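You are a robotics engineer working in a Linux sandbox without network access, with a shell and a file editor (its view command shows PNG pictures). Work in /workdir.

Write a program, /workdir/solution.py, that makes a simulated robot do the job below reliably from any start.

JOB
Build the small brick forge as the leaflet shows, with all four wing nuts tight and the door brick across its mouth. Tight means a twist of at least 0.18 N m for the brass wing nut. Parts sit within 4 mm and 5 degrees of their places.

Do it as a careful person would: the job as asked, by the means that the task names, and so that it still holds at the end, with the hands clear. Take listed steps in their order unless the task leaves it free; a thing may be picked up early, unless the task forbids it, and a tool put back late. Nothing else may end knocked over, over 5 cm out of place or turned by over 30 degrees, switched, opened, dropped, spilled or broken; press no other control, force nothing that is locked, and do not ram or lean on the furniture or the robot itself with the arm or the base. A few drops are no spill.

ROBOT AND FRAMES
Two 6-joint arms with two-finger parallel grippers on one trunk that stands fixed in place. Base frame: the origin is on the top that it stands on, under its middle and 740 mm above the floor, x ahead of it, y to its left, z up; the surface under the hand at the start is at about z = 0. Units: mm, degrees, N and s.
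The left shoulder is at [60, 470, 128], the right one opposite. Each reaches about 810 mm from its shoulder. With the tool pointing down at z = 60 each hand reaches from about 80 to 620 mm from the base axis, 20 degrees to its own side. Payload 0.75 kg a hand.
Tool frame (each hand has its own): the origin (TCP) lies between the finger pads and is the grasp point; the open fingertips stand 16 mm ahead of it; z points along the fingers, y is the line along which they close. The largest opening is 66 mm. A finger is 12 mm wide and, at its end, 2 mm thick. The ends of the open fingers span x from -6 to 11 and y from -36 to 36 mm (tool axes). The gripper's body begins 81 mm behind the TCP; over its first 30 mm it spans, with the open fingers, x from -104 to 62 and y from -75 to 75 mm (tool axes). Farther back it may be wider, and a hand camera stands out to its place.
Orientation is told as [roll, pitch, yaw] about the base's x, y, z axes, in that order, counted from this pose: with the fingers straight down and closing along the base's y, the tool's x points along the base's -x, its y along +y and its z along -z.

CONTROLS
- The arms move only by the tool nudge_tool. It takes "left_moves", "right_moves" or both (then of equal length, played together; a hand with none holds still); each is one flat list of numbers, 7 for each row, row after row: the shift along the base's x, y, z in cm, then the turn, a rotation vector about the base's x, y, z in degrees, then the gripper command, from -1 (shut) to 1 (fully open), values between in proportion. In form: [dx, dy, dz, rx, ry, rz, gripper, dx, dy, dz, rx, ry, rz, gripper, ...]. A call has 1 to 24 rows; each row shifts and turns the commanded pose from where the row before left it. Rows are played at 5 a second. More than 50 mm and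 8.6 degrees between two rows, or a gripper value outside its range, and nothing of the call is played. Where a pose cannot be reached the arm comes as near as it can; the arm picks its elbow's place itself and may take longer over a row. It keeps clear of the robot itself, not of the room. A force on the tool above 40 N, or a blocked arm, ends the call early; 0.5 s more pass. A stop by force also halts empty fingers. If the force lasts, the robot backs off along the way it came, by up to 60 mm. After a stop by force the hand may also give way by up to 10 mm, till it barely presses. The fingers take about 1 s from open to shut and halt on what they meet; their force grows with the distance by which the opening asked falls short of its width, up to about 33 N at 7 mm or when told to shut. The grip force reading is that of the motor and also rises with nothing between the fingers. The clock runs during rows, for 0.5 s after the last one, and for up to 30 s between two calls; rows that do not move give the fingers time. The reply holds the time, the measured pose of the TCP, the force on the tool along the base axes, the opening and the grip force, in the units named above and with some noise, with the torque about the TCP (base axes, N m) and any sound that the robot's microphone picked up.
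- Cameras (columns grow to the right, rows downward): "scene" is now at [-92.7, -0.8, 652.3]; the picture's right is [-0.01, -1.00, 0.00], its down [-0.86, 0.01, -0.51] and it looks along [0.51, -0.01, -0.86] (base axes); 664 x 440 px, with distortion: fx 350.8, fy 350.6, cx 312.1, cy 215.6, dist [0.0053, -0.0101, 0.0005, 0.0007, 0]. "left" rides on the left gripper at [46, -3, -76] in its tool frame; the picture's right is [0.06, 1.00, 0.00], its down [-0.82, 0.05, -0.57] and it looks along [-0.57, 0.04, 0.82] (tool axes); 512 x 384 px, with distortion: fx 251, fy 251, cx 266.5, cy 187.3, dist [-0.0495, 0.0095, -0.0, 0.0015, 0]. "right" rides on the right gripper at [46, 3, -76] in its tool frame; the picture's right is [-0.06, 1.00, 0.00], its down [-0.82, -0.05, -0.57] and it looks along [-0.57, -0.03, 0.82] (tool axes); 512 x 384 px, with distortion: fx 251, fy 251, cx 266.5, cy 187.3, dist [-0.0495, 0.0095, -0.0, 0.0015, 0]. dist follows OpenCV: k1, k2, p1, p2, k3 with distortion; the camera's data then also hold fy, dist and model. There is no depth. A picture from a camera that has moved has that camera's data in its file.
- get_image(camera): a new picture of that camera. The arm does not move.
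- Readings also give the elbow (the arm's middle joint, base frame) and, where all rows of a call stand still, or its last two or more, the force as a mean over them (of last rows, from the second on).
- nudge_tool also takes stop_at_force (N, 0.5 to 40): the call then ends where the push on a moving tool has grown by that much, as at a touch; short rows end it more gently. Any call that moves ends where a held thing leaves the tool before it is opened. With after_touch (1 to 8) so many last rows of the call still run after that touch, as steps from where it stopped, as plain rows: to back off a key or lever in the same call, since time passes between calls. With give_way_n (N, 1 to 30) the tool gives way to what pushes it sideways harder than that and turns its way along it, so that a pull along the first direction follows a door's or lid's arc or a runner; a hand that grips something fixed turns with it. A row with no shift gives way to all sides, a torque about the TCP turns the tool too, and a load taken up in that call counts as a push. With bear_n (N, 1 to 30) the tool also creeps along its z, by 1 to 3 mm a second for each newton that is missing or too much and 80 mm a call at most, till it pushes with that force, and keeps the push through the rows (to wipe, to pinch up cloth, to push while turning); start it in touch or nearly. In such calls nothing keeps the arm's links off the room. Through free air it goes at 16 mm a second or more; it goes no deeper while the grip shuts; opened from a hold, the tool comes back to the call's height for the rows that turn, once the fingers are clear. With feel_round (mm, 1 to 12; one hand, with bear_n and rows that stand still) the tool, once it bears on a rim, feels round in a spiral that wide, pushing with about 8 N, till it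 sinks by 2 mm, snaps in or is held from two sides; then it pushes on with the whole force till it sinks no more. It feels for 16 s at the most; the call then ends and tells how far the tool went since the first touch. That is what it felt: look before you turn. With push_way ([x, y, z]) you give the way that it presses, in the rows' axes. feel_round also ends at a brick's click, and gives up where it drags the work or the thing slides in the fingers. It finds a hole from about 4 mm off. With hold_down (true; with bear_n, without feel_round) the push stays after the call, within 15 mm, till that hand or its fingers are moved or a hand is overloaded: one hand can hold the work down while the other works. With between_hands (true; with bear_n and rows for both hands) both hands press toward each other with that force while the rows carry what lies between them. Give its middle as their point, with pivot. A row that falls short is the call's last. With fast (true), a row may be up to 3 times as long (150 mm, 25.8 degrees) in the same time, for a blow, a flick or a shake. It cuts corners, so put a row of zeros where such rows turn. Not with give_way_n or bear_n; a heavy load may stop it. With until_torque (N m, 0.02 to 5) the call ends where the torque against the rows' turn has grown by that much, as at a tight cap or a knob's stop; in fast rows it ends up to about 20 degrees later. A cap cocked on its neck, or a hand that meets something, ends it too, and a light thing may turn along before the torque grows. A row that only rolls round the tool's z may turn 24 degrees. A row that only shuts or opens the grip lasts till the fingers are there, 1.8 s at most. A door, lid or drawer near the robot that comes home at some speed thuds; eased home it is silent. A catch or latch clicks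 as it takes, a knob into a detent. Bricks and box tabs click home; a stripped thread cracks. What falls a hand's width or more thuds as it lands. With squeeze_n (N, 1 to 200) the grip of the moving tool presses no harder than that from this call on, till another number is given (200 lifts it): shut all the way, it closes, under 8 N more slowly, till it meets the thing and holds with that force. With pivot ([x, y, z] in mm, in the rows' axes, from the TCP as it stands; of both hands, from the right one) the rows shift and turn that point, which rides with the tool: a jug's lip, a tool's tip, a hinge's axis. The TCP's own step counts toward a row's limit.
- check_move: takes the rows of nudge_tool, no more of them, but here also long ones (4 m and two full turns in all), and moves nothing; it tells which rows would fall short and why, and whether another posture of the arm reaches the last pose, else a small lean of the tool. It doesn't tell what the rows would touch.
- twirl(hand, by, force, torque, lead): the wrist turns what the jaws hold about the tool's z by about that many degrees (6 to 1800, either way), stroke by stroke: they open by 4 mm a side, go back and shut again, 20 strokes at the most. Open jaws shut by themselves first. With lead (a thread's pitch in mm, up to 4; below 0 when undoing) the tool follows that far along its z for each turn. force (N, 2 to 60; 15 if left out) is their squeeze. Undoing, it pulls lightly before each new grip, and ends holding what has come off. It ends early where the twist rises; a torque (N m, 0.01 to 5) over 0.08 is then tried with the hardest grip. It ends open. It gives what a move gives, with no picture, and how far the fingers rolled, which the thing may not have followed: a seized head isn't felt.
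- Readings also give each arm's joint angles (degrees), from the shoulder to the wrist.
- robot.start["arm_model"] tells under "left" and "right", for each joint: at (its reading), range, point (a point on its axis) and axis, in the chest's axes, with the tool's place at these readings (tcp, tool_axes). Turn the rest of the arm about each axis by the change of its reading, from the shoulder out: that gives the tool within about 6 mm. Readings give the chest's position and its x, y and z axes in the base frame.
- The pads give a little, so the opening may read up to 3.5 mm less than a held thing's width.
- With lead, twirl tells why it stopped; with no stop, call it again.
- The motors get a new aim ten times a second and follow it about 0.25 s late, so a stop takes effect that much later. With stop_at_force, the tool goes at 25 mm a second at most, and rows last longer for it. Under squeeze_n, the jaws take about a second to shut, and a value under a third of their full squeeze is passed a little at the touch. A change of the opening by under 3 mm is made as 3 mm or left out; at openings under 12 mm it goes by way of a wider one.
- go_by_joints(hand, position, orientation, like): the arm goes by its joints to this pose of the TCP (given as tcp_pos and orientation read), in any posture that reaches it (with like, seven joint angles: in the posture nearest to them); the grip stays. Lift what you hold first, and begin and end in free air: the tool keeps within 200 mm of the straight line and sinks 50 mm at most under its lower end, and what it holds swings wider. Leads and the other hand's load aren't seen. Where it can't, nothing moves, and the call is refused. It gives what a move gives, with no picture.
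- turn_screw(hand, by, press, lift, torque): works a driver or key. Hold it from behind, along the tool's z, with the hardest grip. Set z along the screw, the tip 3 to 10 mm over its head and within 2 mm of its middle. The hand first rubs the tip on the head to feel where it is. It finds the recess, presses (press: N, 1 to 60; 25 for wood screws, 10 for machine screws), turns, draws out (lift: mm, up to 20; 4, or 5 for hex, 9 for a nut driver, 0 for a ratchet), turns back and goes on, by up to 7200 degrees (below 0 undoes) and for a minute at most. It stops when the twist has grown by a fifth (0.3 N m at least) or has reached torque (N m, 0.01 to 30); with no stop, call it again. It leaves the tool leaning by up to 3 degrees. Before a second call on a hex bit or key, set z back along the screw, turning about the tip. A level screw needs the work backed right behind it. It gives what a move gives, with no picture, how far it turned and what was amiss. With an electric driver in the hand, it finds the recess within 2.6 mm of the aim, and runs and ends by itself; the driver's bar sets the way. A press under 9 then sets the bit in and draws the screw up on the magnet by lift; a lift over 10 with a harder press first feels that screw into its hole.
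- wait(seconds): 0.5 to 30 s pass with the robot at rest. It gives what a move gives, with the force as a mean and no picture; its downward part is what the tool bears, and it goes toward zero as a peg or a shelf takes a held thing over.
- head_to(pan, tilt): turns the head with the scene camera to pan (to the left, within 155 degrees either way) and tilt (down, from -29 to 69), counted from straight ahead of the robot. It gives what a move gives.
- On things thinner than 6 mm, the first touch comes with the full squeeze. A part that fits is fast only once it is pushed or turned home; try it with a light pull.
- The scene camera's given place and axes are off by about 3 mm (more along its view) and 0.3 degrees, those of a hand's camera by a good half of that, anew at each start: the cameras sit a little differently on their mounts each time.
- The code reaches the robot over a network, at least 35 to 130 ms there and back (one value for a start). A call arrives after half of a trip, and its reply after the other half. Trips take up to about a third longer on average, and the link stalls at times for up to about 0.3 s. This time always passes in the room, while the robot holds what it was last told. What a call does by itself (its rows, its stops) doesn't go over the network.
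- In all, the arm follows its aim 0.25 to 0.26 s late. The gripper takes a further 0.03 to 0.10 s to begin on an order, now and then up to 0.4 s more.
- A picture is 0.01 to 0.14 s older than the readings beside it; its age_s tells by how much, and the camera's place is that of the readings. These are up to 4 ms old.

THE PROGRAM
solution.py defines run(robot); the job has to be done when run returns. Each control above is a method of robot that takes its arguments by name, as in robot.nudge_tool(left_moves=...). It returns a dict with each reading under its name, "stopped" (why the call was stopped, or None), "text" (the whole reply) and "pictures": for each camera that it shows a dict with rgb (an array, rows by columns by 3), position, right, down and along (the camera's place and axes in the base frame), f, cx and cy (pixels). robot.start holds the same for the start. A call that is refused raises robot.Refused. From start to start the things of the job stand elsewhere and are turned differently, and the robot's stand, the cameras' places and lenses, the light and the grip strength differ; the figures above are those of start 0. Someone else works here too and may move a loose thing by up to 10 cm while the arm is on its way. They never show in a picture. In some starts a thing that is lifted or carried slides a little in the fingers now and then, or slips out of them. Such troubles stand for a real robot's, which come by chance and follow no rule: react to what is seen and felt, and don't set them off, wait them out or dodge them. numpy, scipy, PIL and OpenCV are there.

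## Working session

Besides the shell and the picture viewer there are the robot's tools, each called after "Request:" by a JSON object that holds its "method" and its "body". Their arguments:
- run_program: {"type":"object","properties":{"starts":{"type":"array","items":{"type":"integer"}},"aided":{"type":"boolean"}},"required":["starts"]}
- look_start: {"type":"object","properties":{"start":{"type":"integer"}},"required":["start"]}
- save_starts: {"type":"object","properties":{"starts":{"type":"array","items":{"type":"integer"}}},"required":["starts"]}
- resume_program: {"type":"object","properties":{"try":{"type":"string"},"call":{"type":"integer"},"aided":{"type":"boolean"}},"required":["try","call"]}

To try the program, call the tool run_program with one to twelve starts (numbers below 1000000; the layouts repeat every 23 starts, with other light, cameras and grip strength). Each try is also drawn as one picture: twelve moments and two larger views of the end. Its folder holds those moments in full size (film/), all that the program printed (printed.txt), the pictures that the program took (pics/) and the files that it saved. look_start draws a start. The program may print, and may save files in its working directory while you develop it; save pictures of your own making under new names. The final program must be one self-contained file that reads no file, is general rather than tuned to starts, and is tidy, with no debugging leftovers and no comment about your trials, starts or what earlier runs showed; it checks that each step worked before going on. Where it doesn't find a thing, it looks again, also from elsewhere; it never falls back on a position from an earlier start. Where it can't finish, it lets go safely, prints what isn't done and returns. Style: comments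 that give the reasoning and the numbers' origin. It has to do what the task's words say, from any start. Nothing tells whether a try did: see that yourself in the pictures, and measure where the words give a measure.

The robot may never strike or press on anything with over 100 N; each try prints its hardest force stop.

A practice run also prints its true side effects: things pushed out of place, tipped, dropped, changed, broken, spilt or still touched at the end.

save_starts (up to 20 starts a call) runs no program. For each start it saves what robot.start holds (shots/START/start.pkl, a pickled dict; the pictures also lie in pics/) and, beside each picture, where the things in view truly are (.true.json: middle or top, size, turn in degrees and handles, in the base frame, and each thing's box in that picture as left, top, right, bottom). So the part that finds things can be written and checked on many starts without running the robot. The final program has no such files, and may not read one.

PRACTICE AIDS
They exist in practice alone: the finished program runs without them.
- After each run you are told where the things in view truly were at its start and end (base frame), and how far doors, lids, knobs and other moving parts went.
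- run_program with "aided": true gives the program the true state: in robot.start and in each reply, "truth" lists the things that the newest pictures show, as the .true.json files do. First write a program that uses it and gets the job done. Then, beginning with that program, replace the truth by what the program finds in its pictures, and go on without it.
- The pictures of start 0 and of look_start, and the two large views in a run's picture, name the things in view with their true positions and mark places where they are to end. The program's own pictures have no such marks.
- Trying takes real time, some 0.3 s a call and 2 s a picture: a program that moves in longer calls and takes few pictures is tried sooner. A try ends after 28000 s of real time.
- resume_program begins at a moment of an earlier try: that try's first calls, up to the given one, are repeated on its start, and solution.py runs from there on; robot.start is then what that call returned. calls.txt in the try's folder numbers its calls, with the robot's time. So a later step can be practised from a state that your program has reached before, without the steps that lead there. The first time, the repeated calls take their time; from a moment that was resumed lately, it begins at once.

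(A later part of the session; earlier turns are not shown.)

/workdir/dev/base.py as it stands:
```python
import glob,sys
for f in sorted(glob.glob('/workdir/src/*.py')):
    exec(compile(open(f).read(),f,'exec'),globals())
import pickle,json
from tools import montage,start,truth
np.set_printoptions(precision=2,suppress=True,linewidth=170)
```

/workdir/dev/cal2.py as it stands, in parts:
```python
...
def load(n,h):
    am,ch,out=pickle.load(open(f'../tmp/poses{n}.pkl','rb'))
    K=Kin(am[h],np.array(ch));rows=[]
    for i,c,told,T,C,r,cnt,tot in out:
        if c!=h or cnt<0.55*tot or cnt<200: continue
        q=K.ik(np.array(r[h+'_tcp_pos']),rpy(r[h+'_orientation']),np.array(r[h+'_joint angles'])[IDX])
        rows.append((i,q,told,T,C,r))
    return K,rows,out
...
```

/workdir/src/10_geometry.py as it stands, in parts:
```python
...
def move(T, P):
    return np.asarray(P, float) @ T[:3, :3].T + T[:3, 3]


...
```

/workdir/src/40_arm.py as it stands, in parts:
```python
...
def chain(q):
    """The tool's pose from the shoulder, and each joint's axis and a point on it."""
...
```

```bash
cd /workdir/dev; cat > mv.py <<'E'
from base import *
def loadall(f):
    out=[]
    with open(f,'rb') as g:
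        while True:
            try: out.append(pickle.load(g))
            except EOFError: return out
def arms(q,com=None):
    T,ax,pt=chain(q);p=T[:3,3] if com is None else move(T,com)
    return np.array([np.cross(a,p-o)[2] for a,o in zip(ax,pt)])
E
python3 - <<'E'
from mv import *
M=loadall('../runs/009_start1/moves.pkl')
for m in M[:75]:
    prev=m['path'][-2] if len(m['path'])>1 else m['q0']
    print(m['call'],m['side'][0],(m['load'] or '-')[:4],m['pace'],int(m['free']),'q',m['q'].round(0)[[1,2,4]],'step',(m['path'][-1]-prev).round(1),'moved',(m['q']-m['q0']).round(1)[:3],'aim-q',(m['aim']-m['q']).round(2))
E
```

```text
2 l - 42 1 q [-33. 112. 101.] step [ 73.3 -45.9  49.3   0.   -4.8  48.1] moved [ 72.8 -46.3  50. ] aim-q [ 0.68 -0.3  -0.25 -0.09 -0.22  0.3 ]
4 r - 42 1 q [-33. 112. 101.] step [-74.7 -52.2  54.6   0.1  -3.5 -49.5] moved [-75.3 -52.8  55.4] aim-q [ 0.48 -0.14 -0.43 -0.06 -0.29  0.6 ]
11 l - 42 1 q [-25. 118.  89.] step [-48.3   6.1   6.1  -0.1 -12.4  38.7] moved [-47.8   7.4   5.9] aim-q [-0.25 -0.17 -0.05  0.03 -0.22  0.38]
13 l - 42 1 q [ 8. 83. 88.] step [ -7.9  33.8 -35.7  -0.6  -0.1  -2.9] moved [ -7.5  33.9 -35.5] aim-q [-0.68 -0.25 -1.05 -0.    0.22 -0.46]
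15 l - 42 1 q [ 1. 92. 86.] step [-24.4  -7.5   9.6  -0.1  -1.9  -0.4] moved [-24.9  -7.7   9.2] aim-q [-0.21 -1.53  0.13  0.01 -0.14 -0.24]
17 l - 42 1 q [-34. 113. 100.] step [ 81.1 -33.4  20.5   0.2  13.2 -35.1] moved [ 80.6 -34.8  21.1] aim-q [ 0.59 -0.18 -0.49 -0.08  0.4   0.11]
18 r - 42 1 q [-25. 118.  88.] step [ 63.    7.1   5.7  -0.2 -13.1  35.7] moved [63.2  8.4  5.3] aim-q [ 0.6   0.02 -0.08 -0.11 -0.32  0.31]
20 r - 42 1 q [12. 80. 91.] step [  0.6  36.  -38.   -1.6   3.8  -1.9] moved [  1.1  36.3 -37.8] aim-q [ 0.13 -0.22 -1.06 -0.05  0.34 -0.16]
22 r - 42 1 q [ 3. 89. 90.] step [23.8 -7.8  9.1 -0.  -1.3  0.1] moved [24.  -8.1  8.7] aim-q [-0.11 -1.39  0.17  0.03 -0.43 -0.12]
25 r - 42 1 q [-33. 112. 103.] step [-85.5 -35.4  23.3   0.2  12.3 -29.6] moved [-85.8 -36.7  23.7] aim-q [-0.13 -0.1  -0.23  0.08  0.16 -0.01]
27 l - 42 1 q [35. 72. 79.] step [-0.   1.5  3.4 -0.1 -4.7  0.9] moved [-77.3  68.6 -40.8] aim-q [-0.01 -0.33 -0.22 -0.16  0.15 -0.05]
29 l - 14 1 q [34. 74. 77.] step [-0.2 -0.6  2.4  0.  -2.8  0.4] moved [ 0.  -0.1  1.8] aim-q [ 0.01 -2.32  0.4  -0.21 -0.52  0.19]
30 l - 40 1 q [34. 74. 77.] step [-0.3 -0.2  0.  -0.2  0.   0.1] moved [ 0.  -0.2  0. ] aim-q [-0.2  -2.19 -0.01 -0.3  -0.16  0.2 ]
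31 l - 40 1 q [34. 74. 77.] step [-0.2  0.   0.   0.   0.2  0.2] moved [-0.  -0.   0.3] aim-q [-0.3  -1.45 -0.28  0.01  0.24  0.04]
32 l - 10 0 q [36. 77. 73.] step [-0.1  0.6  0.7  0.  -1.5  0.2] moved [-0.2  1.6  2.6] aim-q [-0.26 -0.61  0.2  -0.15 -0.42  0.27]
33 l - 40 1 q [36. 77. 72.] step [ 0.   0.   0.4 -0.1 -0.9  0.4] moved [-0.  -0.   0.6] aim-q [-0.08 -1.47  0.22 -0.28 -0.35  0.24]
35 l wall 14 1 q [34. 76. 76.] step [ 0.  -0.7 -0.8  0.1  1.5 -0.3] moved [ 0.  -2.1 -2. ] aim-q [-0.04 -2.34 -0.66 -0.11  0.2  -0.12]
38 l wall 30 1 q [ 47.  25. 102.] step [ 0.1  5.3 -4.5 -0.2  4.1  0.8] moved [-11.3  13.2 -50.8] aim-q [ 0.07 -0.14 -2.28  0.09  1.19  0.01]
40 l wall 10 1 q [46. 30. 99.] step [ 0.1 -1.2  3.7  0.1 -2.5 -0.7] moved [ 0.2 -0.8  4.8] aim-q [-0.   -3.7   2.02  0.36 -1.37 -0.32]
42 l wall 40 1 q [ 46.  29. 100.] step [ 0.   0.  -0.7 -0.1  0.9  0.6] moved [-0.  -0.2 -0.7] aim-q [-0.14 -2.8   1.26 -0.01 -1.04  0.16]
43 l wall 40 1 q [46. 30. 99.] step [ 0.   0.   0.4  0.  -0.4  0. ] moved [0.  0.  1.1] aim-q [-0.18 -3.    1.36  0.2  -1.02 -0.04]
44 l wall 40 1 q [45. 30. 99.] step [ 0.  -0.4  0.   0.   0.  -0.1] moved [ 0.  -0.9 -0.2] aim-q [-0.18 -3.22  1.21  0.12 -0.93 -0.33]
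45 l wall 40 1 q [45. 32. 97.] step [ 0.   0.   1.2  0.  -0.8 -0.2] moved [-0.  -0.4  2.4] aim-q [-0.16 -2.07  0.14  0.16 -0.15 -0.24]
46 l wall 40 1 q [44. 32. 98.] step [ 0.  -0.2  0.   0.   0.  -0.1] moved [ 0.  -0.6 -0.6] aim-q [-0.19 -2.83  0.33  0.18 -0.48 -0.35]
47 l wall 40 1 q [44. 33. 97.] step [ 0.   0.   1.3  0.  -1.1 -0.2] moved [-0.  -0.3  1.8] aim-q [-0.12 -1.85 -0.32  0.11 -0.1  -0.01]
48 l wall 40 1 q [44. 32. 97.] step [ 0.   0.   0.   0.  -0.3  0.2] moved [ 0.   0.1 -1. ] aim-q [-0.2  -2.24  0.31  0.1  -0.66  0.09]
49 l wall 40 1 q [44. 33. 96.] step [ 0.   0.   0.8 -0.1 -0.4 -0.2] moved [-0.  -0.2  0.7] aim-q [-0.14 -1.96 -0.2  -0.02 -0.13 -0.32]
50 l wall 6 0 q [44. 33. 96.] step [0.  1.4 0.  0.  0.  0. ] moved [-0.1  0.6 -0. ] aim-q [-0.05 -0.61 -0.58 -0.01  0.14  0.08]
52 l wall 6 0 q [43. 33. 96.] step [ 0.  -0.5  0.   0.   0.   0. ] moved [-0.1 -1.2  0.3] aim-q [-0.12 -2.1  -0.88  0.07  0.09  0.03]
53 l wall 10 1 q [44. 32. 98.] step [ 0.1  1.5 -1.4  0.1  1.5  0.4] moved [-0.   0.5 -1.4] aim-q [ 0.15 -0.42 -1.09  0.3   0.28  0.02]
55 l wall 40 1 q [45. 32. 98.] step [0.  1.  0.  0.4 0.  0. ] moved [ 0.   1.  -0.3] aim-q [-0.08 -0.48 -0.4   0.56 -0.11 -0.09]
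56 l wall 40 1 q [45. 32. 98.] step [0.  0.  0.  0.2 0.  0. ] moved [-0.  -0.1  0.1] aim-q [-0.01 -1.12 -0.81  0.1   0.18  0.07]
57 l wall 40 1 q [45. 32. 98.] step [ 0.   0.   0.  -0.3  0.   0.2] moved [ 0.  -0.1 -0.1] aim-q [-0.06 -1.14 -0.64 -0.02  0.08  0.1 ]
58 l wall 40 1 q [45. 33. 97.] step [0.  0.  0.2 0.1 0.  0.1] moved [ 0.  -0.   0.8] aim-q [-0.06 -1.19 -0.87  0.24  0.34  0.21]
59 l wall 40 1 q [45. 30. 98.] step [ 0.   0.  -0.2 -0.1  0.   0. ] moved [ 0.   0.1 -2.1] aim-q [-0.09 -1.26  0.25  0.03 -0.61 -0.1 ]
60 l wall 40 1 q [45. 33. 97.] step [ 0.   0.   1.6  0.  -0.4  0. ] moved [-0.   0.2  2.6] aim-q [-0.03 -1.37  0.06  0.12  0.2   0.04]
61 l wall 40 1 q [45. 32. 98.] step [ 0.   0.  -1.3  0.   0.6  0. ] moved [ 0.   0.1 -1. ] aim-q [-0.08 -1.35 -1.    0.08  0.25 -0.2 ]
62 l wall 40 1 q [45. 32. 98.] step [ 0.   0.  -0.6 -0.1 -0.2 -0.1] moved [-0.  -0.1 -0.4] aim-q [-0.05 -1.15 -1.15  0.26 -0.13 -0.21]
63 l wall 6 0 q [46. 32. 98.] step [0.  1.1 0.  0.  0.  0. ] moved [-0.   1.1  0.6] aim-q [-0.02 -0.48 -1.32  0.09  0.5   0.06]
64 l wall 9 0 q [44. 52. 79.] step [ 0.   0.2  1.9  0.  -2.2 -0.4] moved [ 0.  -2.2 20.3] aim-q [ 0.08 -0.8  -0.05  0.15 -0.26 -0.13]
65 l wall 9 0 q [44. 52. 79.] step [0.  0.2 0.  0.  0.  0. ] moved [ 0.   0.3 -0.2] aim-q [-0.09 -0.6  -0.53  0.42 -0.04  0.04]
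67 l - 14 1 q [44. 45. 87.] step [ 0.   0.  -2.2 -0.   2.1  0.4] moved [ 0.  -0.2 -7.5] aim-q [ 0.   -1.5  -1.01  0.07  0.58  0.15]
71 l - 42 1 q [-34. 112. 100.] step [ 0.  -1.3  6.7 -0.  -5.4  0. ] moved [ 89.  -78.2  67.7] aim-q [ 0.55 -0.6  -0.01 -0.21 -0.32  0.38]
72 r - 42 1 q [24. 91. 64.] step [-0.   2.   3.   0.2 -5.  -0.5] moved [ 99.5  56.7 -21.4] aim-q [-0.03 -0.7   0.7   0.1  -0.47  0.11]
74 r - 14 1 q [23. 94. 61.] step [ 0.1 -0.4  2.4  0.1 -3.  -0.1] moved [ 0.1 -0.6  2.7] aim-q [ 0.21 -1.93  0.41  0.24 -0.42 -0.08]
75 r - 10 0 q [25. 96. 56.] step [-0.   0.9  0.5  0.2 -1.4 -0.2] moved [-0.   2.4  2.2] aim-q [ 0.05 -0.24 -0.08  0.46 -0.17 -0.47]
76 r - 40 1 q [25. 97. 55.] step [ 0.   0.   0.4  0.4 -1.  -0.6] moved [-0.  0.  1.] aim-q [ 0.07 -1.23 -0.16  0.05 -0.17  0.16]
77 r - 40 1 q [25. 96. 55.] step [ 0.   0.  -0.6 -0.1  0.3  0.2] moved [ 0.  -0.  -0.6] aim-q [ 0.03 -1.18 -0.94 -0.22  0.19  0.17]
79 r wall 14 1 q [23. 94. 60.] step [ 0.  -0.8 -0.8 -0.1  1.6  0.2] moved [ 0.  -2.4 -2.5] aim-q [ 0.1  -2.22 -0.56 -0.35 -0.07  0.45]
82 r wall 30 1 q [12. 83. 83.] step [-0.   0.1  5.6 -0.1 -5.6  0.7] moved [-28.2 -11.1 -10.9] aim-q [-0.07 -0.44  0.15  0.05 -0.4   0.12]
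84 r wall 10 1 q [12. 86. 79.] step [-0.   0.2  1.3  0.1 -1.5  0.2] moved [0.1 0.2 3.1] aim-q [-0.07 -0.32 -0.29  0.37 -0.05 -0.3 ]
86 r wall 40 1 q [12. 86. 80.] step [ 0.   0.   0.  -0.2 -0.2 -0.2] moved [ 0.   0.2 -0.1] aim-q [ 0.06 -1.23 -0.62 -0.04 -0.37 -0.2 ]
87 r wall 40 1 q [12. 86. 79.] step [ 0.  -0.4  0.  -0.1 -0.3  0.5] moved [ 0.  -0.2  0. ] aim-q [ 0.06 -1.89 -0.69 -0.15 -0.3   0.2 ]
88 r wall 40 1 q [12. 86. 79.] step [ 0.   0.   0.  -0.1  0.   0. ] moved [-0.  -0.1  0.1] aim-q [ 0.09 -1.07 -0.74 -0.21  0.18  0.01]
89 r wall 40 1 q [12. 86. 79.] step [0.  0.  0.  0.  0.2 0. ] moved [0.1 0.  0. ] aim-q [ 0.   -1.17 -0.7   0.07  0.17 -0.09]
90 r wall 6 0 q [13. 86. 79.] step [0.  1.3 0.  0.  0.  0. ] moved [-0.   1.4 -0.2] aim-q [ 0.09 -0.58 -0.53 -0.1  -0.09 -0.02]
91 r wall 9 0 q [18. 98. 62.] step [-0.   0.9  1.2 -0.1 -2.1  0.3] moved [-0.2  4.8 12. ] aim-q [-0.05 -0.5  -0.16  0.24 -0.1  -0.3 ]
92 r wall 9 0 q [18. 98. 62.] step [0.  0.5 0.  0.  0.  0. ] moved [-0.   0.3 -0.1] aim-q [ 0.1  -0.32 -0.56 -0.04 -0.25 -0.09]
94 r - 14 1 q [15. 93. 70.] step [ 0.  -0.7 -1.2  0.1  1.9 -0.3] moved [ 0.  -3.3 -4.8] aim-q [ 0.1  -1.67 -0.74  0.03 -0.    0.01]
98 r - 42 1 q [49. 43. 66.] step [-0.  -0.1  6.  -0.3 -5.8  0.7] moved [ -1.8  34.  -49.1] aim-q [ 0.29 -0.35 -1.12 -0.31 -0.51  0.42]
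100 r - 14 1 q [52. 44. 63.] step [ 0.1  0.6  0.6 -0.  -1.2  0.1] moved [0.4 3.1 1.1] aim-q [ 0.17 -0.28 -0.25 -0.2  -0.52  0.07]
101 r - 40 1 q [52. 44. 64.] step [ 0.  -1.   0.  -0.1  0.9 -0.2] moved [-0.  -0.4 -0.1] aim-q [ 0.01 -2.32 -0.54 -0.22 -0.19  0.15]
102 r - 40 1 q [51. 44. 63.] step [ 0.  -0.6  0.   0.   0.   0.4] moved [ 0.  -0.7 -0.1] aim-q [-0.03 -2.18 -0.51 -0.27 -0.23  0.2 ]
103 r - 10 0 q [52. 48. 59.] step [-0.   0.4  1.2 -0.1 -1.6  0. ] moved [-0.2  1.   3.3] aim-q [-0.02 -0.73  0.59 -0.38 -0.92  0.01]
105 r - 14 1 q [51. 41. 66.] step [ 0.  -0.2 -1.6  0.1  1.8 -0.2] moved [ 0.  -1.3 -7.1] aim-q [ 0.01 -2.57 -0.34 -0.4  -0.36  0.14]
106 r - 42 1 q [50. 43. 66.] step [ 0.1 -0.4  1.8 -0.3 -0.5  0.2] moved [-0.  -0.8  2.4] aim-q [ 0.32 -2.19 -0.22 -0.45 -0.46  0.54]
108 r - 42 1 q [-34. 112. 103.] step [-69.2 -81.7  68.6   6.8  37.5  -9.6] moved [-69.4 -83.6  68.7] aim-q [ 0.16 -0.31 -0.3  -0.23  0.28  0.22]
109 l - 42 1 q [56. 35. 97.] step [-55.   90.1 -79.6 -24.9  -1.9 -71.5] moved [-55.4  90.5 -77.6] aim-q [ 0.23  0.47 -2.8  -0.56  1.2  -0.52]
111 l - 14 1 q [56. 35. 96.] step [ 0.3 -0.3  1.5 -0.7 -1.7  0.9] moved [0.7 0.1 0.2] aim-q [ 0.1  -1.4  -0.77 -0.32  0.11  0.2 ]
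112 l - 40 1 q [56. 35. 96.] step [-0.5  0.   0.4  0.2 -0.5  0.2] moved [-0.5  0.1  0. ] aim-q [-0.16 -0.81 -0.38 -0.05  0.01  0.13]
113 l - 10 0 q [57. 40. 91.] step [ 0.   0.2  1.4  0.  -1.5  0.6] moved [-0.   0.6  4.8] aim-q [ 0.17 -0.19 -0.56 -0.28  0.25  0.12]
115 l shor 14 1 q [57. 37. 95.] step [ 0.  -0.3 -1.4 -0.1  1.5 -0.7] moved [ 0.  -0.3 -3.2] aim-q [ 0.02 -2.12 -1.71 -0.23  0.8  -0.44]
118 l shor 30 1 q [24. 97. 67.] step [-0.   2.7  2.  -0.8 -4.3  2.2] moved [-30.1 -33.3  59.9] aim-q [-0.05 -0.69  0.05 -0.09  0.21  0.07]
119 l shor 9 1 q [25. 98. 65.] step [ 0.   0.9  0.9 -0.2 -1.3  0.7] moved [-0.   1.7  1.8] aim-q [ 0.17 -0.56  0.16 -0.26  0.09  0.08]
120 l shor 9 0 q [26. 98. 65.] step [0.  0.6 0.  0.  0.  0. ] moved [ 0.   0.4 -0. ] aim-q [-0.02 -0.4  -0.21 -0.13  0.22 -0.02]
```

```bash
cd /workdir; ls; wc -l src/*; ls dev runs; cat dev/mk.sh
```

```text
dev
pics
runs
shots
solution.py
src
start0
tmp
   12 src/00_head.py
  198 src/10_geometry.py
   73 src/20_parts.py
  130 src/30_picture.py
  245 src/40_arm.py
  370 src/50_world.py
  291 src/60_plan.py
  314 src/70_job.py
 1633 total
dev:
ba.py
ba2.py
ba3.py
ba4.py
ba5.py
base.py
cal.py
cal2.py
cal3.py
cal4.py
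cal5.py
col.py
e1.py
fin.py
fin2.py
fin3.py
harness.py
hold.py
kin.py
lf.py
lf2.py
mk.sh
mv.py
t_dbg.py
t_detect.py
t_plan.py
tools.py
viz.py
x1.py
x2.py
x3.py
xlib.py

runs:
002_start1
004_start0
005_start0
006_start0
006_start23
006_start46
006_start69
007_start23
007_start3
007_start6
008_start1
008_start7
009_start1
009_start7
#!/bin/bash
# mk.sh [LAST] [experiment]  -> development build;  mk.sh final -> clean build
cd /workdir
python3 - "$@" <<'P'
import glob,sys
src='\n\n'.join(open(f).read().rstrip('\n')+'\n' for f in sorted(glob.glob('src/*.py')))
if sys.argv[1:2]!=['final']:
    src+=f"\nLAST={sys.argv[1] if len(sys.argv)>1 else 99}\nEXPERIMENT={('/workdir/dev/'+sys.argv[2] if len(sys.argv)>2 else None)!r}\n"+open('dev/harness.py').read()
open('solution.py','w').write(src);compile(src,'s','exec')
P
```

```bash
cd /workdir; cat src/00_head.py src/10_geometry.py src/20_parts.py
```

```text
import collections
import functools
import itertools
import math
import types

import cv2
import numpy as np
from numpy.linalg import norm
from scipy.linalg import block_diag
from scipy.spatial.transform import Rotation

# ---------------------------------------------------------------------------
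# Geometry. A pose is a 4x4 matrix; a twist is [shift (mm), rotation vector (rad)].
# ---------------------------------------------------------------------------

X, Y, Z = np.eye(3)
DEG = math.pi / 180


def rot(vec):
    return cv2.Rodrigues(np.asarray(vec, float))[0]


def rotvec(R):
    return Rotation.from_matrix(R).as_rotvec()


def pose(p=(0, 0, 0), R=None):
    T = np.eye(4)
    T[:3, 3] = p
    if R is not None:
        T[:3, :3] = R
    return T


def turn(axis, degrees):
    return pose(R=rot(np.asarray(axis, float) * degrees * DEG))


def flat(x, y, z, yaw):
    """The pose of a level thing at (x, y, z), turned by yaw degrees."""
    return pose((x, y, z)) @ turn(Z, yaw)


def inv(T):
    return pose(-T[:3, :3].T @ T[:3, 3], T[:3, :3].T)


def move(T, P):
    return np.asarray(P, float) @ T[:3, :3].T + T[:3, 3]


def move_many(poses, P):
    return P @ np.swapaxes(poses[..., :3, :3], -1, -2) + poses[..., None, :3, 3]


def twisted(T, twist):
    """T shifted, and turned about its own origin, in the axes of its parent frame."""
    return pose(T[:3, 3] + twist[:3], rot(twist[3:]) @ T[:3, :3])


def twist_between(A, B):
    return np.r_[B[:3, 3] - A[:3, 3], rotvec(B[:3, :3] @ A[:3, :3].T)]


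def gap(A, B):
    """The distance (mm) and the angle (degrees) between two poses."""
    t = twist_between(A, B)
    return norm(t[:3]), norm(t[3:]) / DEG


def yaw_of(T):
    return math.atan2(T[1, 0], T[0, 0]) / DEG


def tilt_of(T):
    return math.acos(min(1.0, max(-1.0, T[2, 2]))) / DEG


def unit(v):
    return v / np.maximum(norm(v, axis=-1, keepdims=True), 1e-12)


def skew(v):
    return np.array([[0, -v[2], v[1]], [v[2], 0, -v[0]], [-v[1], v[0], 0]])


def lever(centre, R=np.eye(3)):
    """Turns a twist about a centre, in the axes R, into one about the origin."""
    return np.block([[R, skew(centre) @ R], [0 * R, R]])


def twisted_many(T, twists):
    poses = np.tile(T, (len(twists), 1, 1))
    poses[:, :3, :3] = Rotation.from_rotvec(twists[:, 3:]).as_matrix() @ T[:3, :3]
    poses[:, :3, 3] += twists[:, :3]
    return poses


def spread(mm, degrees):
    """The covariance of a twist; each of the two is one standard deviation or three."""
    return np.diag(np.r_[np.broadcast_to(mm, 3), np.broadcast_to(degrees, 3) * DEG] ** 2)


class Solid:
    """A convex body between two polygons with the same number of corners."""

    def __init__(self, lower, upper, step=5.0):
        lower, upper = np.asarray(lower, float), np.asarray(upper, float)
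        n = len(lower)
        self.corners = np.vstack([lower, upper])
        self.middle = self.corners.mean(0)
        after = np.roll(np.arange(n), -1)
        sides = np.cross(lower[after] - lower, upper - lower)
        caps = [np.cross(c[1] - c[0], c[2] - c[1]) for c in (lower, upper)]
        normals = unit(np.vstack([sides, caps]))
        on_face = np.vstack([lower, lower[:1], upper[:1]])
        self.normals = normals * np.sign(((on_face - self.middle) * normals).sum(1))[:, None]
        self.offsets = (self.normals * on_face).sum(1)
        # Points along the edges, each with its direction and the normals of the two faces.
        self.edges = []
        for i in range(n):
            for a, b, other in ((lower[i], lower[after[i]], n), (upper[i], upper[after[i]], n + 1),
                                (lower[i], upper[i], (i - 1) % n)):
                count = max(1, round(norm(b - a) / step))
                for s in (np.arange(count) + 0.5) / count:
                    self.edges.append([a + s * (b - a), unit(b - a), self.normals[i], self.normals[other]])

    def hides(self, eye, P, slack):
        """Which of the points lie more than slack behind where their line of sight enters the body."""
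        ray = P - eye
        length = norm(ray, axis=1)
        along = ray @ self.normals.T / length[:, None]
        room = self.offsets - 0.05 - self.normals @ eye
        reach = room / np.where(np.abs(along) < 1e-9, 1e-9, along)
        enter = np.where(along < 0, reach, 0).max(1)
        leave = np.where(along >= 0, reach, np.inf).min(1)
        return (enter < leave) & (enter < length - slack)


def box(xs, ys, zs, step=5.0):
    ring = [(xs[0], ys[0]), (xs[1], ys[0]), (xs[1], ys[1]), (xs[0], ys[1])]
    return Solid([(*c, zs[0]) for c in ring], [(*c, zs[1]) for c in ring], step)


def block(length, width, height):
    return box((-length / 2, length / 2), (-width / 2, width / 2), (-height / 2, height / 2))


def shifted(solid, T, step=5.0):
    return Solid(*np.split(move(T, solid.corners), 2), step)


def cone(x, y, zs, radii, step=5.0, sides=16):
    angles = np.arange(sides) * 2 * math.pi / sides
    # The polygon is widened to the mean width of the circle that it stands for.
    wide = math.pi / sides / math.sin(math.pi / sides)
    rings = [np.c_[x + wide * r * np.cos(angles), y + wide * r * np.sin(angles), np.full(sides, z)]
             for z, r in zip(zs, radii)]
    return Solid(*rings, step)


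class Shape:
    """Convex solids and the rims of holes (x, y, z, radius, side): what a camera sees of a thing."""

    def __init__(self, solids, holes=()):
        self.solids = solids
        rows = [edge for solid in solids for edge in solid.edges]
        on_solids = len(rows)
        for x, y, z, radius, side in holes:
            for a in np.arange(16) * math.pi / 8:
                out = np.array([math.cos(a), math.sin(a), 0])
                rows.append([np.array([x, y, z]) + radius * out, np.cross(Z, out), side * Z, side * Z])
        self.rim = np.arange(len(rows)) >= on_solids
        self.points, self.tangents, self.face_a, self.face_b = np.array(rows).transpose(1, 0, 2)
        # Faces less than 30 degrees apart stand for a round surface: it shows only as an outline.
        self.round = ((self.face_a * self.face_b).sum(1) > math.cos(30 * DEG)) & ~self.rim
        self.corners = np.vstack([s.corners for s in solids])
        self.low, self.high = self.corners.min(0), self.corners.max(0)
        self.middle = (self.low + self.high) / 2
        self.radius = norm(self.corners - self.middle, axis=1).max()
        self.skin = np.vstack([self.corners, self.points[~self.rim]])
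        self.normals = np.vstack([s.normals for s in solids])
        self.offsets = np.concatenate([s.offsets for s in solids])
        self.firsts = np.cumsum([0] + [len(s.offsets) for s in solids[:-1]])

    def facing(self, eye, rows=slice(None)):
        """Which edge points show from an eye (or from each of several eyes)."""
        sight = unit(eye[..., None, :] - self.points[rows])
        a, b = (sight * self.face_a[rows]).sum(-1), (sight * self.face_b[rows]).sum(-1)
        return np.where(self.round[rows], (a > 0) != (b > 0), np.maximum(a, b) > 0.03)

    def distance(self, P):
        """A lower bound on the distance of points from the shape; below 0 inside it."""
        return np.maximum.reduceat(P @ self.normals.T - self.offsets, self.firsts, axis=1).min(1)


def clearance(a, A, b, B, enough):
    """The room between two shapes at the poses A and B; only values under enough are exact."""
    room = norm(move(A, a.middle) - move(B, b.middle)) - a.radius - b.radius
    if room >= enough:
        return room
    room = enough
    for one, other, T in ((a, b, inv(B) @ A), (b, a, inv(A) @ B)):
        P = move(T, one.skin)
        P = P[((P > other.low - enough) & (P < other.high + enough)).all(1)]
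        if len(P):
            room = min(room, other.distance(P).min())
    return room
# ---------------------------------------------------------------------------
# The parts and their places. Sizes (mm) are measured on the parts, places on the leaflet.
# The forge's frame lies on the table midway between the four rods; x runs from mouth to back.
# ---------------------------------------------------------------------------

FLOOR, ROD_TOP, STRAP_TOP = 38.0, 148.0, 139.0
RODS = [(x, y) for x in (51.0, -51.0) for y in (59.0, -59.0)]


class Kind:
    """A sort of thing: its shape, the colour of its first solid, and the ways it can lie on the table."""

    def __init__(self, name, count, colour, shape, rests, same=()):
        self.name, self.count, self.colour, self.shape = name, count, colour, shape
        self.rests = rests
        self.same = [np.eye(4), *same]  # turns that leave it looking and working the same
        first = shape.solids[0]
        picks = first.corners[:: max(1, len(first.corners) // 8)]
        self.core = np.vstack([first.middle + s * (picks - first.middle) for s in (0.35, 0.75)])
        self.beyond = np.zeros((0, 3))  # points just past its ends, where its colour must have stopped


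def brick(name, count, size, holes=(), bore=0.0, colour="grey"):
    rims = [(x, 0, side * size[2] / 2, bore / 2, side) for x in holes for side in (1, -1)]
    rests = [pose((0, 0, size[2] / 2)), pose((0, 0, size[1] / 2)) @ turn(X, 90)]
    kind = Kind(name, count, colour, Shape([block(*size)], rims), rests, [turn(axis, 180) for axis in (Z, X, Y)])
    kind.beyond = np.array([(side * (size[0] / 2 + 0.55 * size[2] + 5), y, 0) for side in (1, -1) for y in (-6, 6)])
    return kind


def wing(side):
    outline = [(5.6, 2.8), (11.5, 4.3), (15.7, 9.8), (16.2, 13.8), (14.2, 16.8), (10.7, 17.4), (8, 14), (5.2, 7.4)]
    return Solid(*[[(side * x, y, z) for x, z in outline] for y in (-1.3, 1.3)], step=2.0)


BASE = Kind("base", 1, "red", Shape(
    [box((-115, 84), (-85, 85), (18.5, FLOOR)), box((-135.5, 91.5), (-95, 95), (14, 18.5)),
     box((-119, -115), (-85, 85), (18.5, 46))] + [cone(x, y, (FLOOR, ROD_TOP), (3, 3), 6) for x, y in RODS]),
    [np.eye(4)])
WALL = brick("wall brick", 4, (152, 36, 32), (51, -51), 8)
SHORT = brick("short brick", 2, (78, 36, 32))
ROOF = brick("roof brick", 2, (154, 50, 32), (59, -59), 8)
SOCKET = brick("burner brick", 1, (154, 48, 56), (0,), 23.4)
STRAP = brick("strap", 2, (150, 25, 5), (59, -59), 7.5, "dark")
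STRAP.rests = [pose((0, 0, 14.5)), pose((0, 0, 2.5))]  # on the rack's bars, or on the table
DOOR = Kind("door brick", 1, "red", Shape(
    [box((-55, 55), (-16, 16), (0, 50)), cone(0, 0, (50, 61), (4, 4)), cone(0, 0, (61, 73), (9.4, 9.4))]),
    [np.eye(4), pose((0, 30, 16)) @ turn(X, 90)], [turn(Z, 180)])
COLLAR = 51.0  # the underside of the burner's collar, from its foot
BURNER = Kind("burner", 1, "brass", Shape(
    [cone(0, 0, (124, 135), (5.7, 5.7)), cone(0, 0, (135, 147), (3.3, 3.3)), cone(0, 0, (0, COLLAR), (10.5, 10.5)),
     cone(0, 0, (COLLAR, 59), (18, 18), 9), cone(0, 0, (59, 100), (10.5, 10.5)), cone(0, 0, (100, 124), (10.5, 19))]),
    [np.eye(4), pose((0, 73, 17.3)) @ turn(X, 89.2)])
# A wing nut lies on its wings and the rim of its boss, or stands on its boss.
NUT_LYING, NUT_STANDING = pose((0, 7, 8.2)) @ turn(X, 112), np.eye(4)
NUT = Kind("wing nut", 4, "brass", Shape([cone(0, 0, (0, 8.5), (7.2, 5.7), 9), wing(1), wing(-1)],
                                         [(0, 0, 0, 3.6, -1), (0, 0, 8.5, 3.2, 1)]),
           [NUT_LYING, NUT_STANDING], [turn(Z, 180)])
NUT.core = np.array([(side * x, 0, z) for side in (1, -1) for x, z in ((4, 2), (4, 6), (8, 7), (11, 9), (12, 14), (14, 12))])
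# Things that only have to be avoided: the leaflet, which leans back, and the burner's wooden holder.
LEAFLET = Kind("leaflet", 1, "grey", Shape([shifted(box((0, 3), (-210, 210), (0, 300)), pose((0, 0, 6)) @ turn(Y, 30), 15)]), [np.eye(4)])
HOLDER = Kind("holder", 1, "wood", Shape([box((-35, 35), (-35, 35), (0, 45))], [(0, 0, 45, 12, 1)]), [np.eye(4)])
KINDS = [BASE, LEAFLET, HOLDER, WALL, SHORT, ROOF, STRAP, NUT, SOCKET, BURNER, DOOR]

# The leaflet's steps 2 to 11, each part with its pose in the forge's frame.
STEPS = (
    [(WALL, flat(0, y, 54, 0)) for y in (59, -59)] + [(SHORT, flat(58, 0, 54, 90))]
    + [(WALL, flat(0, y, 86, 0)) for y in (59, -59)] + [(SHORT, flat(58, 0, 86, 90))]
    + [(ROOF, flat(x, 0, 118, 90)) for x in (51, -51)]
    + [(STRAP, flat(x, 0, 136.5, 90)) for x in (51, -51)]
    + [(NUT, flat(x, y, STRAP_TOP, 0)) for x, y in RODS]
    + [(SOCKET, flat(0, 0, 130, 90)), (BURNER, flat(0, 0, 158 - COLLAR, 0)), (DOOR, flat(-96, 0, FLOOR, 90))]
)
```

```bash
cd /workdir; cat src/40_arm.py
```

```text
# ---------------------------------------------------------------------------
# An arm: its chain, its errors, its bulk, and moving it in spite of the joints' friction.
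# Joint angles are in degrees and turn the same way for both arms.
# ---------------------------------------------------------------------------

# Link sizes as arm_model gives them.
UPPER_ARM, FOREARM, HAND = np.array([59.55, 0, 300.0]), 300.0, 199.7
# The joints' ranges less some room for corrections. The elbow is straight at 11.2 degrees; the
# wrist stays bent one way, so that each pose has one posture and no path meets a singularity.
LOW = np.array([-150, -95, 19, -165, 18, -168.0])
HIGH = np.array([150, 67, 168, 165, 122, 168.0])
# A joint at rest starts to move once its aim lies this far off, and stops within SCATTER of where it should.
BAND = np.array([0.17, 0.72, 0.40, 0.15, 0.24, 0.20])
SCATTER = np.array([0.06, 0.18, 0.12, 0.06, 0.07, 0.07])
OPEN = 66.0
UNTURNED = np.diag([-1.0, 1, -1])  # the tool's axes at orientation [0, 0, 0]
# The two edges of a finger that outline it for the hand's camera, from its pad, in the tool's axes.
FINGER_EDGES = (((-0.06, -0.75, 16.27), (-28.12, 6.71, -65.53)), ((7.1, 2.65, 20.24), (17.44, 24.49, -31.09)))


def chain(q):
    """The tool's pose from the shoulder, and each joint's axis and a point on it."""
    a = np.asarray(q) * DEG
    turret = rot(Z * a[0])
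    elbow = turret @ rot(Y * a[1]) @ UPPER_ARM
    forearm = turret @ rot(Y * (a[1] + a[2] - math.pi / 2))
    wrist = elbow + FOREARM * forearm[:, 0]
    fork = forearm @ rot(X * a[3]) @ rot(Y * a[4])
    tool = pose(wrist + HAND * fork[:, 0], fork @ rot(X * a[5]) @ rot(Y * math.pi / 2))
    axes = np.array([Z, turret[:, 1], turret[:, 1], forearm[:, 0], fork[:, 1], fork[:, 0]])
    return tool, axes, np.array([0 * Z, 0 * Z, elbow, wrist, wrist, wrist])


def solve_chain(T):
    """The angles that bring the tool to a pose given from the shoulder; a straight arm if it is too far."""
    wrist = T[:3, 3] - HAND * T[:3, 2]
    upper, crook = norm(UPPER_ARM), math.atan2(UPPER_ARM[0], UPPER_ARM[2])
    bend = math.acos(min(1, max(-1, (wrist @ wrist - upper ** 2 - FOREARM ** 2) / (2 * upper * FOREARM))))
    swing = math.atan2(wrist[1], wrist[0])
    lean = (math.atan2(math.hypot(wrist[0], wrist[1]), wrist[2]) - crook
            - math.atan2(FOREARM * math.sin(bend), upper + FOREARM * math.cos(bend)))
    M = (rot(Z * swing) @ rot(Y * (lean + bend + crook - math.pi / 2))).T @ T[:3, :3] @ rot(-Y * math.pi / 2)
    return np.array([swing, lean, bend + crook, math.atan2(M[1, 0], -M[2, 0]),
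                     math.acos(min(1, max(-1, M[0, 0]))), math.atan2(M[0, 1], M[0, 2])]) / DEG


@functools.lru_cache(None)
def gripper(width):
    """The fingers, rail, camera, bracket and motor in the tool's frame, measured on pictures of a hand."""
    solids = [box((-32, 32), (-76, 76), (-112, -81), 9), box((32, 63), (-20, 20), (-110, -76), 9),
              box((-112, -32), (-29, 29), (-150, -101), 12), box((-36, 36), (-46, 46), (-190, -112), 15)]
    for s in (1, -1):
        def ring(x, y, z):
            return [(a * x, s * (width / 2 + b), z) for a, b in ((-1, y[0]), (1, y[0]), (1, y[1]), (-1, y[1]))]
        solids += [Solid(ring(6, (0, 2.5), 16), ring(30, (3, 26), -52)), Solid(ring(30, (3, 26), -52), ring(30, (3, 36), -81), 9)]
    return Shape(solids)


def finger_outlines(width):
    """Convex clouds, in the tool's frame, that cover what the hand's camera sees of the fingers."""
    blade = [(6.7, -0.7, 16.8), (-4.5, -0.7, 16), (6.7, 2.5, 16.8), (12.5, 4, -31), (13.5, 27, -33), (-30, 5, -54), (-30, 40, -60)]
    knuckle = [(x, y, z) for x, z in ((17, -40), (28, -48), (28, -60), (18, -62)) for y in (4, 19)]
    root = [(x, y, z) for x, z in ((19, -58), (-30, -54), (-30, -72), (19, -70)) for y in (4.5, 28)]
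    return [(np.array(cloud) + Y * width / 2) * [1, s, 1] for cloud in (blade, knuckle, root) for s in (1, -1)]


def find_mount(picture, mount, width, random):
    """Where a hand's camera truly sits, from the outline of its own fingers, and how much of that outline fits."""
    sides = [(np.array(edge) + Y * width / 2) * [1, s, 1] for edge in FINGER_EDGES for s in (1, -1)]
    edges = types.SimpleNamespace(points=np.vstack([a + np.linspace(0.05, 0.85, 20)[:, None] * (b - a) for a, b in sides]),
                                  tangents=np.repeat([unit(b - a) for a, b in sides], 20, axis=0))
    for mm, blur in ((2.2, 6), (0.8, 3), (0.4, 1.5)):
        mounts = twisted_many(mount, random.normal(size=(2000, 6)) * [mm, mm, mm, 0, 0, 0])
        pixels, normals, _ = picture.outline(edges, np.linalg.inv(mounts), slice(None))
        mount = mounts[picture.edge_support(pixels, normals, blur).mean(1).argmax()]
    for reach in (3, 2, 1.5):
        pixels, normals, Q = picture.outline(edges, inv(mount), slice(None))
        offsets, strengths = picture.find_edges(pixels, normals, reach)
        weights = np.clip((strengths - 0.15) / 0.4, 0, 1) / (1 + (offsets / (0.25 * reach)) ** 2) ** 2
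        A = -np.einsum("ni,nij->nj", normals, picture.slopes(Q)) @ mount[:3, :3].T
        mount = pose(np.linalg.solve(A.T @ (A * weights[:, None]) + np.eye(3), A.T @ (weights * offsets))) @ mount
    return mount, (weights > 0.3).reshape(4, -1).mean(1).min()


class Trouble(Exception):
    """A step did not come off as planned."""


class Arm:
    ERRORS = 18  # joint offsets, the shoulder's twist, and a twist of the tool that fades as the arm moves on

    def __init__(self, robot, side):
        self.robot, self.side = robot, side
        self.shoulder = np.array([60.0, 470.0 if side == "left" else -470.0, 128.0])
        self.offsets, self.mounting, self.drift = np.zeros(6), np.zeros(6), np.zeros(6)
        self.at = None  # where these errors lie in the world's state
        self.read(robot.start)
        self.aim = self.q.copy()
        self.bias = np.zeros(6)  # the middle of each joint's dead band, off its aim: the load's doing
        self.opening = OPEN
        self.load = None
        self.adrift = True  # the robot's commanded pose is known only roughly

    def read(self, reply):
        R = Rotation.from_euler("xyz", reply[self.side + "_orientation"], degrees=True).as_matrix()
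        self.told = pose(reply[self.side + "_tcp_pos"], R @ UNTURNED)
        self.q = solve_chain(pose(-self.shoulder) @ self.told)
        self.width = reply[self.side + "_width"]
        self.reply = reply

    def root(self):
        return twisted(pose(self.shoulder), self.mounting)

    def tool_at(self, q):
        """Where the tool truly is when the joints read q."""
        return twisted(self.root() @ chain(q + self.offsets)[0], self.drift)

    @property
    def T(self):
        return self.tool_at(self.q)

    def angles_for(self, T):
        return solve_chain(inv(self.root()) @ twisted(T, -self.drift)) - self.offsets

    def reach(self, T):
        """The readings at which the tool is truly at T, or None where it cannot get there."""
        q = self.angles_for(T)
        return q if (q > LOW).all() and (q < HIGH).all() and q[2] + self.offsets[2] > LOW[2] - 4 else None

    def joint_twists(self, q):
        """The tool's twist about the origin for one degree of each joint."""
        _, axes, points = chain(q + self.offsets)
        root = self.root()
        axes = axes @ root[:3, :3].T
        return np.vstack([np.cross(move(root, points), axes).T, axes.T]) * DEG

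    def slopes(self, size):
        J = np.zeros((6, size))
        J[:, self.at] = np.hstack([self.joint_twists(self.q), lever(self.shoulder), lever(self.T[:3, 3])])
        return J

    def correct(self, step):
        self.offsets, self.mounting, self.drift = np.split(np.r_[self.offsets, self.mounting, self.drift] + step, 3)

    def balls(self, q):
        """The middles of balls of 45 mm radius that cover the upper arm, forearm and wrist."""
        tool, _, points = chain(q)
        elbow, wrist = points[2], points[3]
        return self.shoulder + np.vstack([np.linspace(0.4 * elbow, elbow, 4), np.linspace(elbow, wrist, 8)[1:],
                                          wrist + 45 * tool[:3, 2]])

    def call(self, name, **arguments):
        reply = getattr(self.robot, name)(**arguments)
        self.read(reply)
        return reply

    def anchor(self):
        """Rows only shift the commanded pose, so where that has become unsure it is given once outright."""
        if self.adrift:
            self.aim = self.q + self.bias
            T = pose(self.shoulder) @ chain(self.aim)[0]
            self.call("go_by_joints", hand=self.side, position=T[:3, 3].tolist(), like=self.reply[self.side + "_joint angles"],
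                      orientation=Rotation.from_matrix(T[:3, :3] @ UNTURNED).as_euler("xyz", degrees=True).tolist())
            self.adrift = False

    def play(self, aims, pace=40.0, rests=1, **options):
        """Takes the joints' aim through a list of angles, at most pace mm a row. Returns why it stopped early."""
        rows, here = [], self.aim
        for aim in aims:
            far, angle = np.max([gap(chain(here + (aim - here) * s)[0], chain(here + (aim - here) * (s + 0.1))[0])
                                 for s in (0, 0.45, 0.9)], 0) * 10
            rolling = np.abs(aim - here)[:5].max() < 1e-6
            count = max(1, math.ceil(far / pace), math.ceil(angle / (20 if rolling else min(7.8, pace / 3))))
            poses = [chain(q)[0] for q in np.linspace(here, aim, count + 1)]
            rows += [twist_between(a, b) / [10, 10, 10, DEG, DEG, DEG] for a, b in zip(poses, poses[1:])]
            here = aim
        rows += [np.zeros(6)] * rests
        self.aim = here
        for first in range(0, len(rows), 24):
            moves = [float(v) for row in rows[first:first + 24] for v in (*row, 2 * self.opening / OPEN - 1)]
            reply = self.call("nudge_tool", **{self.side + "_moves": moves}, **options)
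            if reply["stopped"] or "out of reach" in reply["text"]:
                self.aim, self.adrift = self.q + self.bias, True  # the robot goes on from about where the arm is
                return reply["stopped"] or "out of reach"
        return None

    def follow(self, path, pace=40.0, free=True):
        """Leads the joints along a list of angles, each with its aim ahead by its dead band."""
        start = here = self.q
        aims, lead = [], np.zeros(6)
        for q in path:
            last_lead, lead = lead, np.clip((q - here) / 0.04, -1, 1) * BAND
            if np.abs(lead - last_lead).max() > 0.2 and pace < 20:
                aims.append(here + self.bias + lead)
            aims.append(q + self.bias + lead)
            here = q
        stopped = self.play(aims, pace)
        if stopped:
            raise Trouble(f"the {self.side} arm was stopped: {stopped}")
        if free:  # a joint that has moved stands at the edge of its band, which shows where the band lies
            moved = (np.abs(lead) == BAND) & (np.abs(self.q - (path[-2] if len(path) > 1 else start)) > 0.12)
            stuck = (np.abs(lead) == BAND) & ~moved
            self.bias = np.where(moved, self.aim - self.q - lead, self.bias)
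            self.bias = np.clip(self.bias + stuck * (0.6 * (here - self.q) + 0.15 * lead), -3, 3)

    def miss(self, goal, point):
        """The twist from the tool to a goal, told at a point of the tool's frame."""
        return twist_between(self.T @ pose(point), goal @ pose(point))

    def settle(self, goal, slack, point=(0, 0, 0), tries=8):
        """Brings the tool to a pose. slack is the miss that is just allowed at the point, for each
        part of a twist (mm, degrees). Returns the miss as a multiple of the slack."""
        weights = 1 / (np.asarray(slack, float) * [1, 1, 1, DEG, DEG, DEG])
        for attempt in range(tries + 1):
            miss = weights * self.miss(goal, point)
            if np.abs(miss).max() < 1 or attempt == tries:
                return np.abs(miss).max()
            J = weights[:, None] * lever(-move(self.T, point)) @ self.joint_twists(self.q)
            # Each joint that is moved adds its own scatter, so only those are moved that earn it.
            best, step = np.inf, None
            for chosen in itertools.islice(itertools.product((False, True), repeat=6), 1, None):
                chosen = np.array(chosen)
                part = np.linalg.lstsq(J[:, chosen], miss, rcond=None)[0]
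                cost = ((miss - J[:, chosen] @ part) ** 2).sum() + ((J * SCATTER)[:, chosen] ** 2).sum() + (part ** 2).sum() / 50
                if cost < best:
                    best, step = cost, np.zeros(6)
                    step[chosen] = part
            self.follow([self.q + step])

    def line(self, goal, step=12.0):
        """The angles along a straight line from the tool to a pose."""
        here = self.T
        twist = twist_between(here, goal)
        count = max(1, math.ceil(max(norm(twist[:3]), 200 * norm(twist[3:])) / step))
        return [self.angles_for(twisted(here, twist * (i + 1) / count)) for i in range(count)]

    def dipped(self, q, depth):
        """The angles after the tool has sunk by a depth with the shoulder's pitch alone. The other
        joints then stay held by their friction, so this short move adds no sideways scatter."""
        twist = lever(-self.tool_at(q)[:3, 3]) @ self.joint_twists(q)[:, 1]
        return q - np.eye(6)[1] * depth / twist[2]

    def set_opening(self, width):
        self.opening = min(OPEN, max(0.0, width))
        self.play([], rests=2)
```

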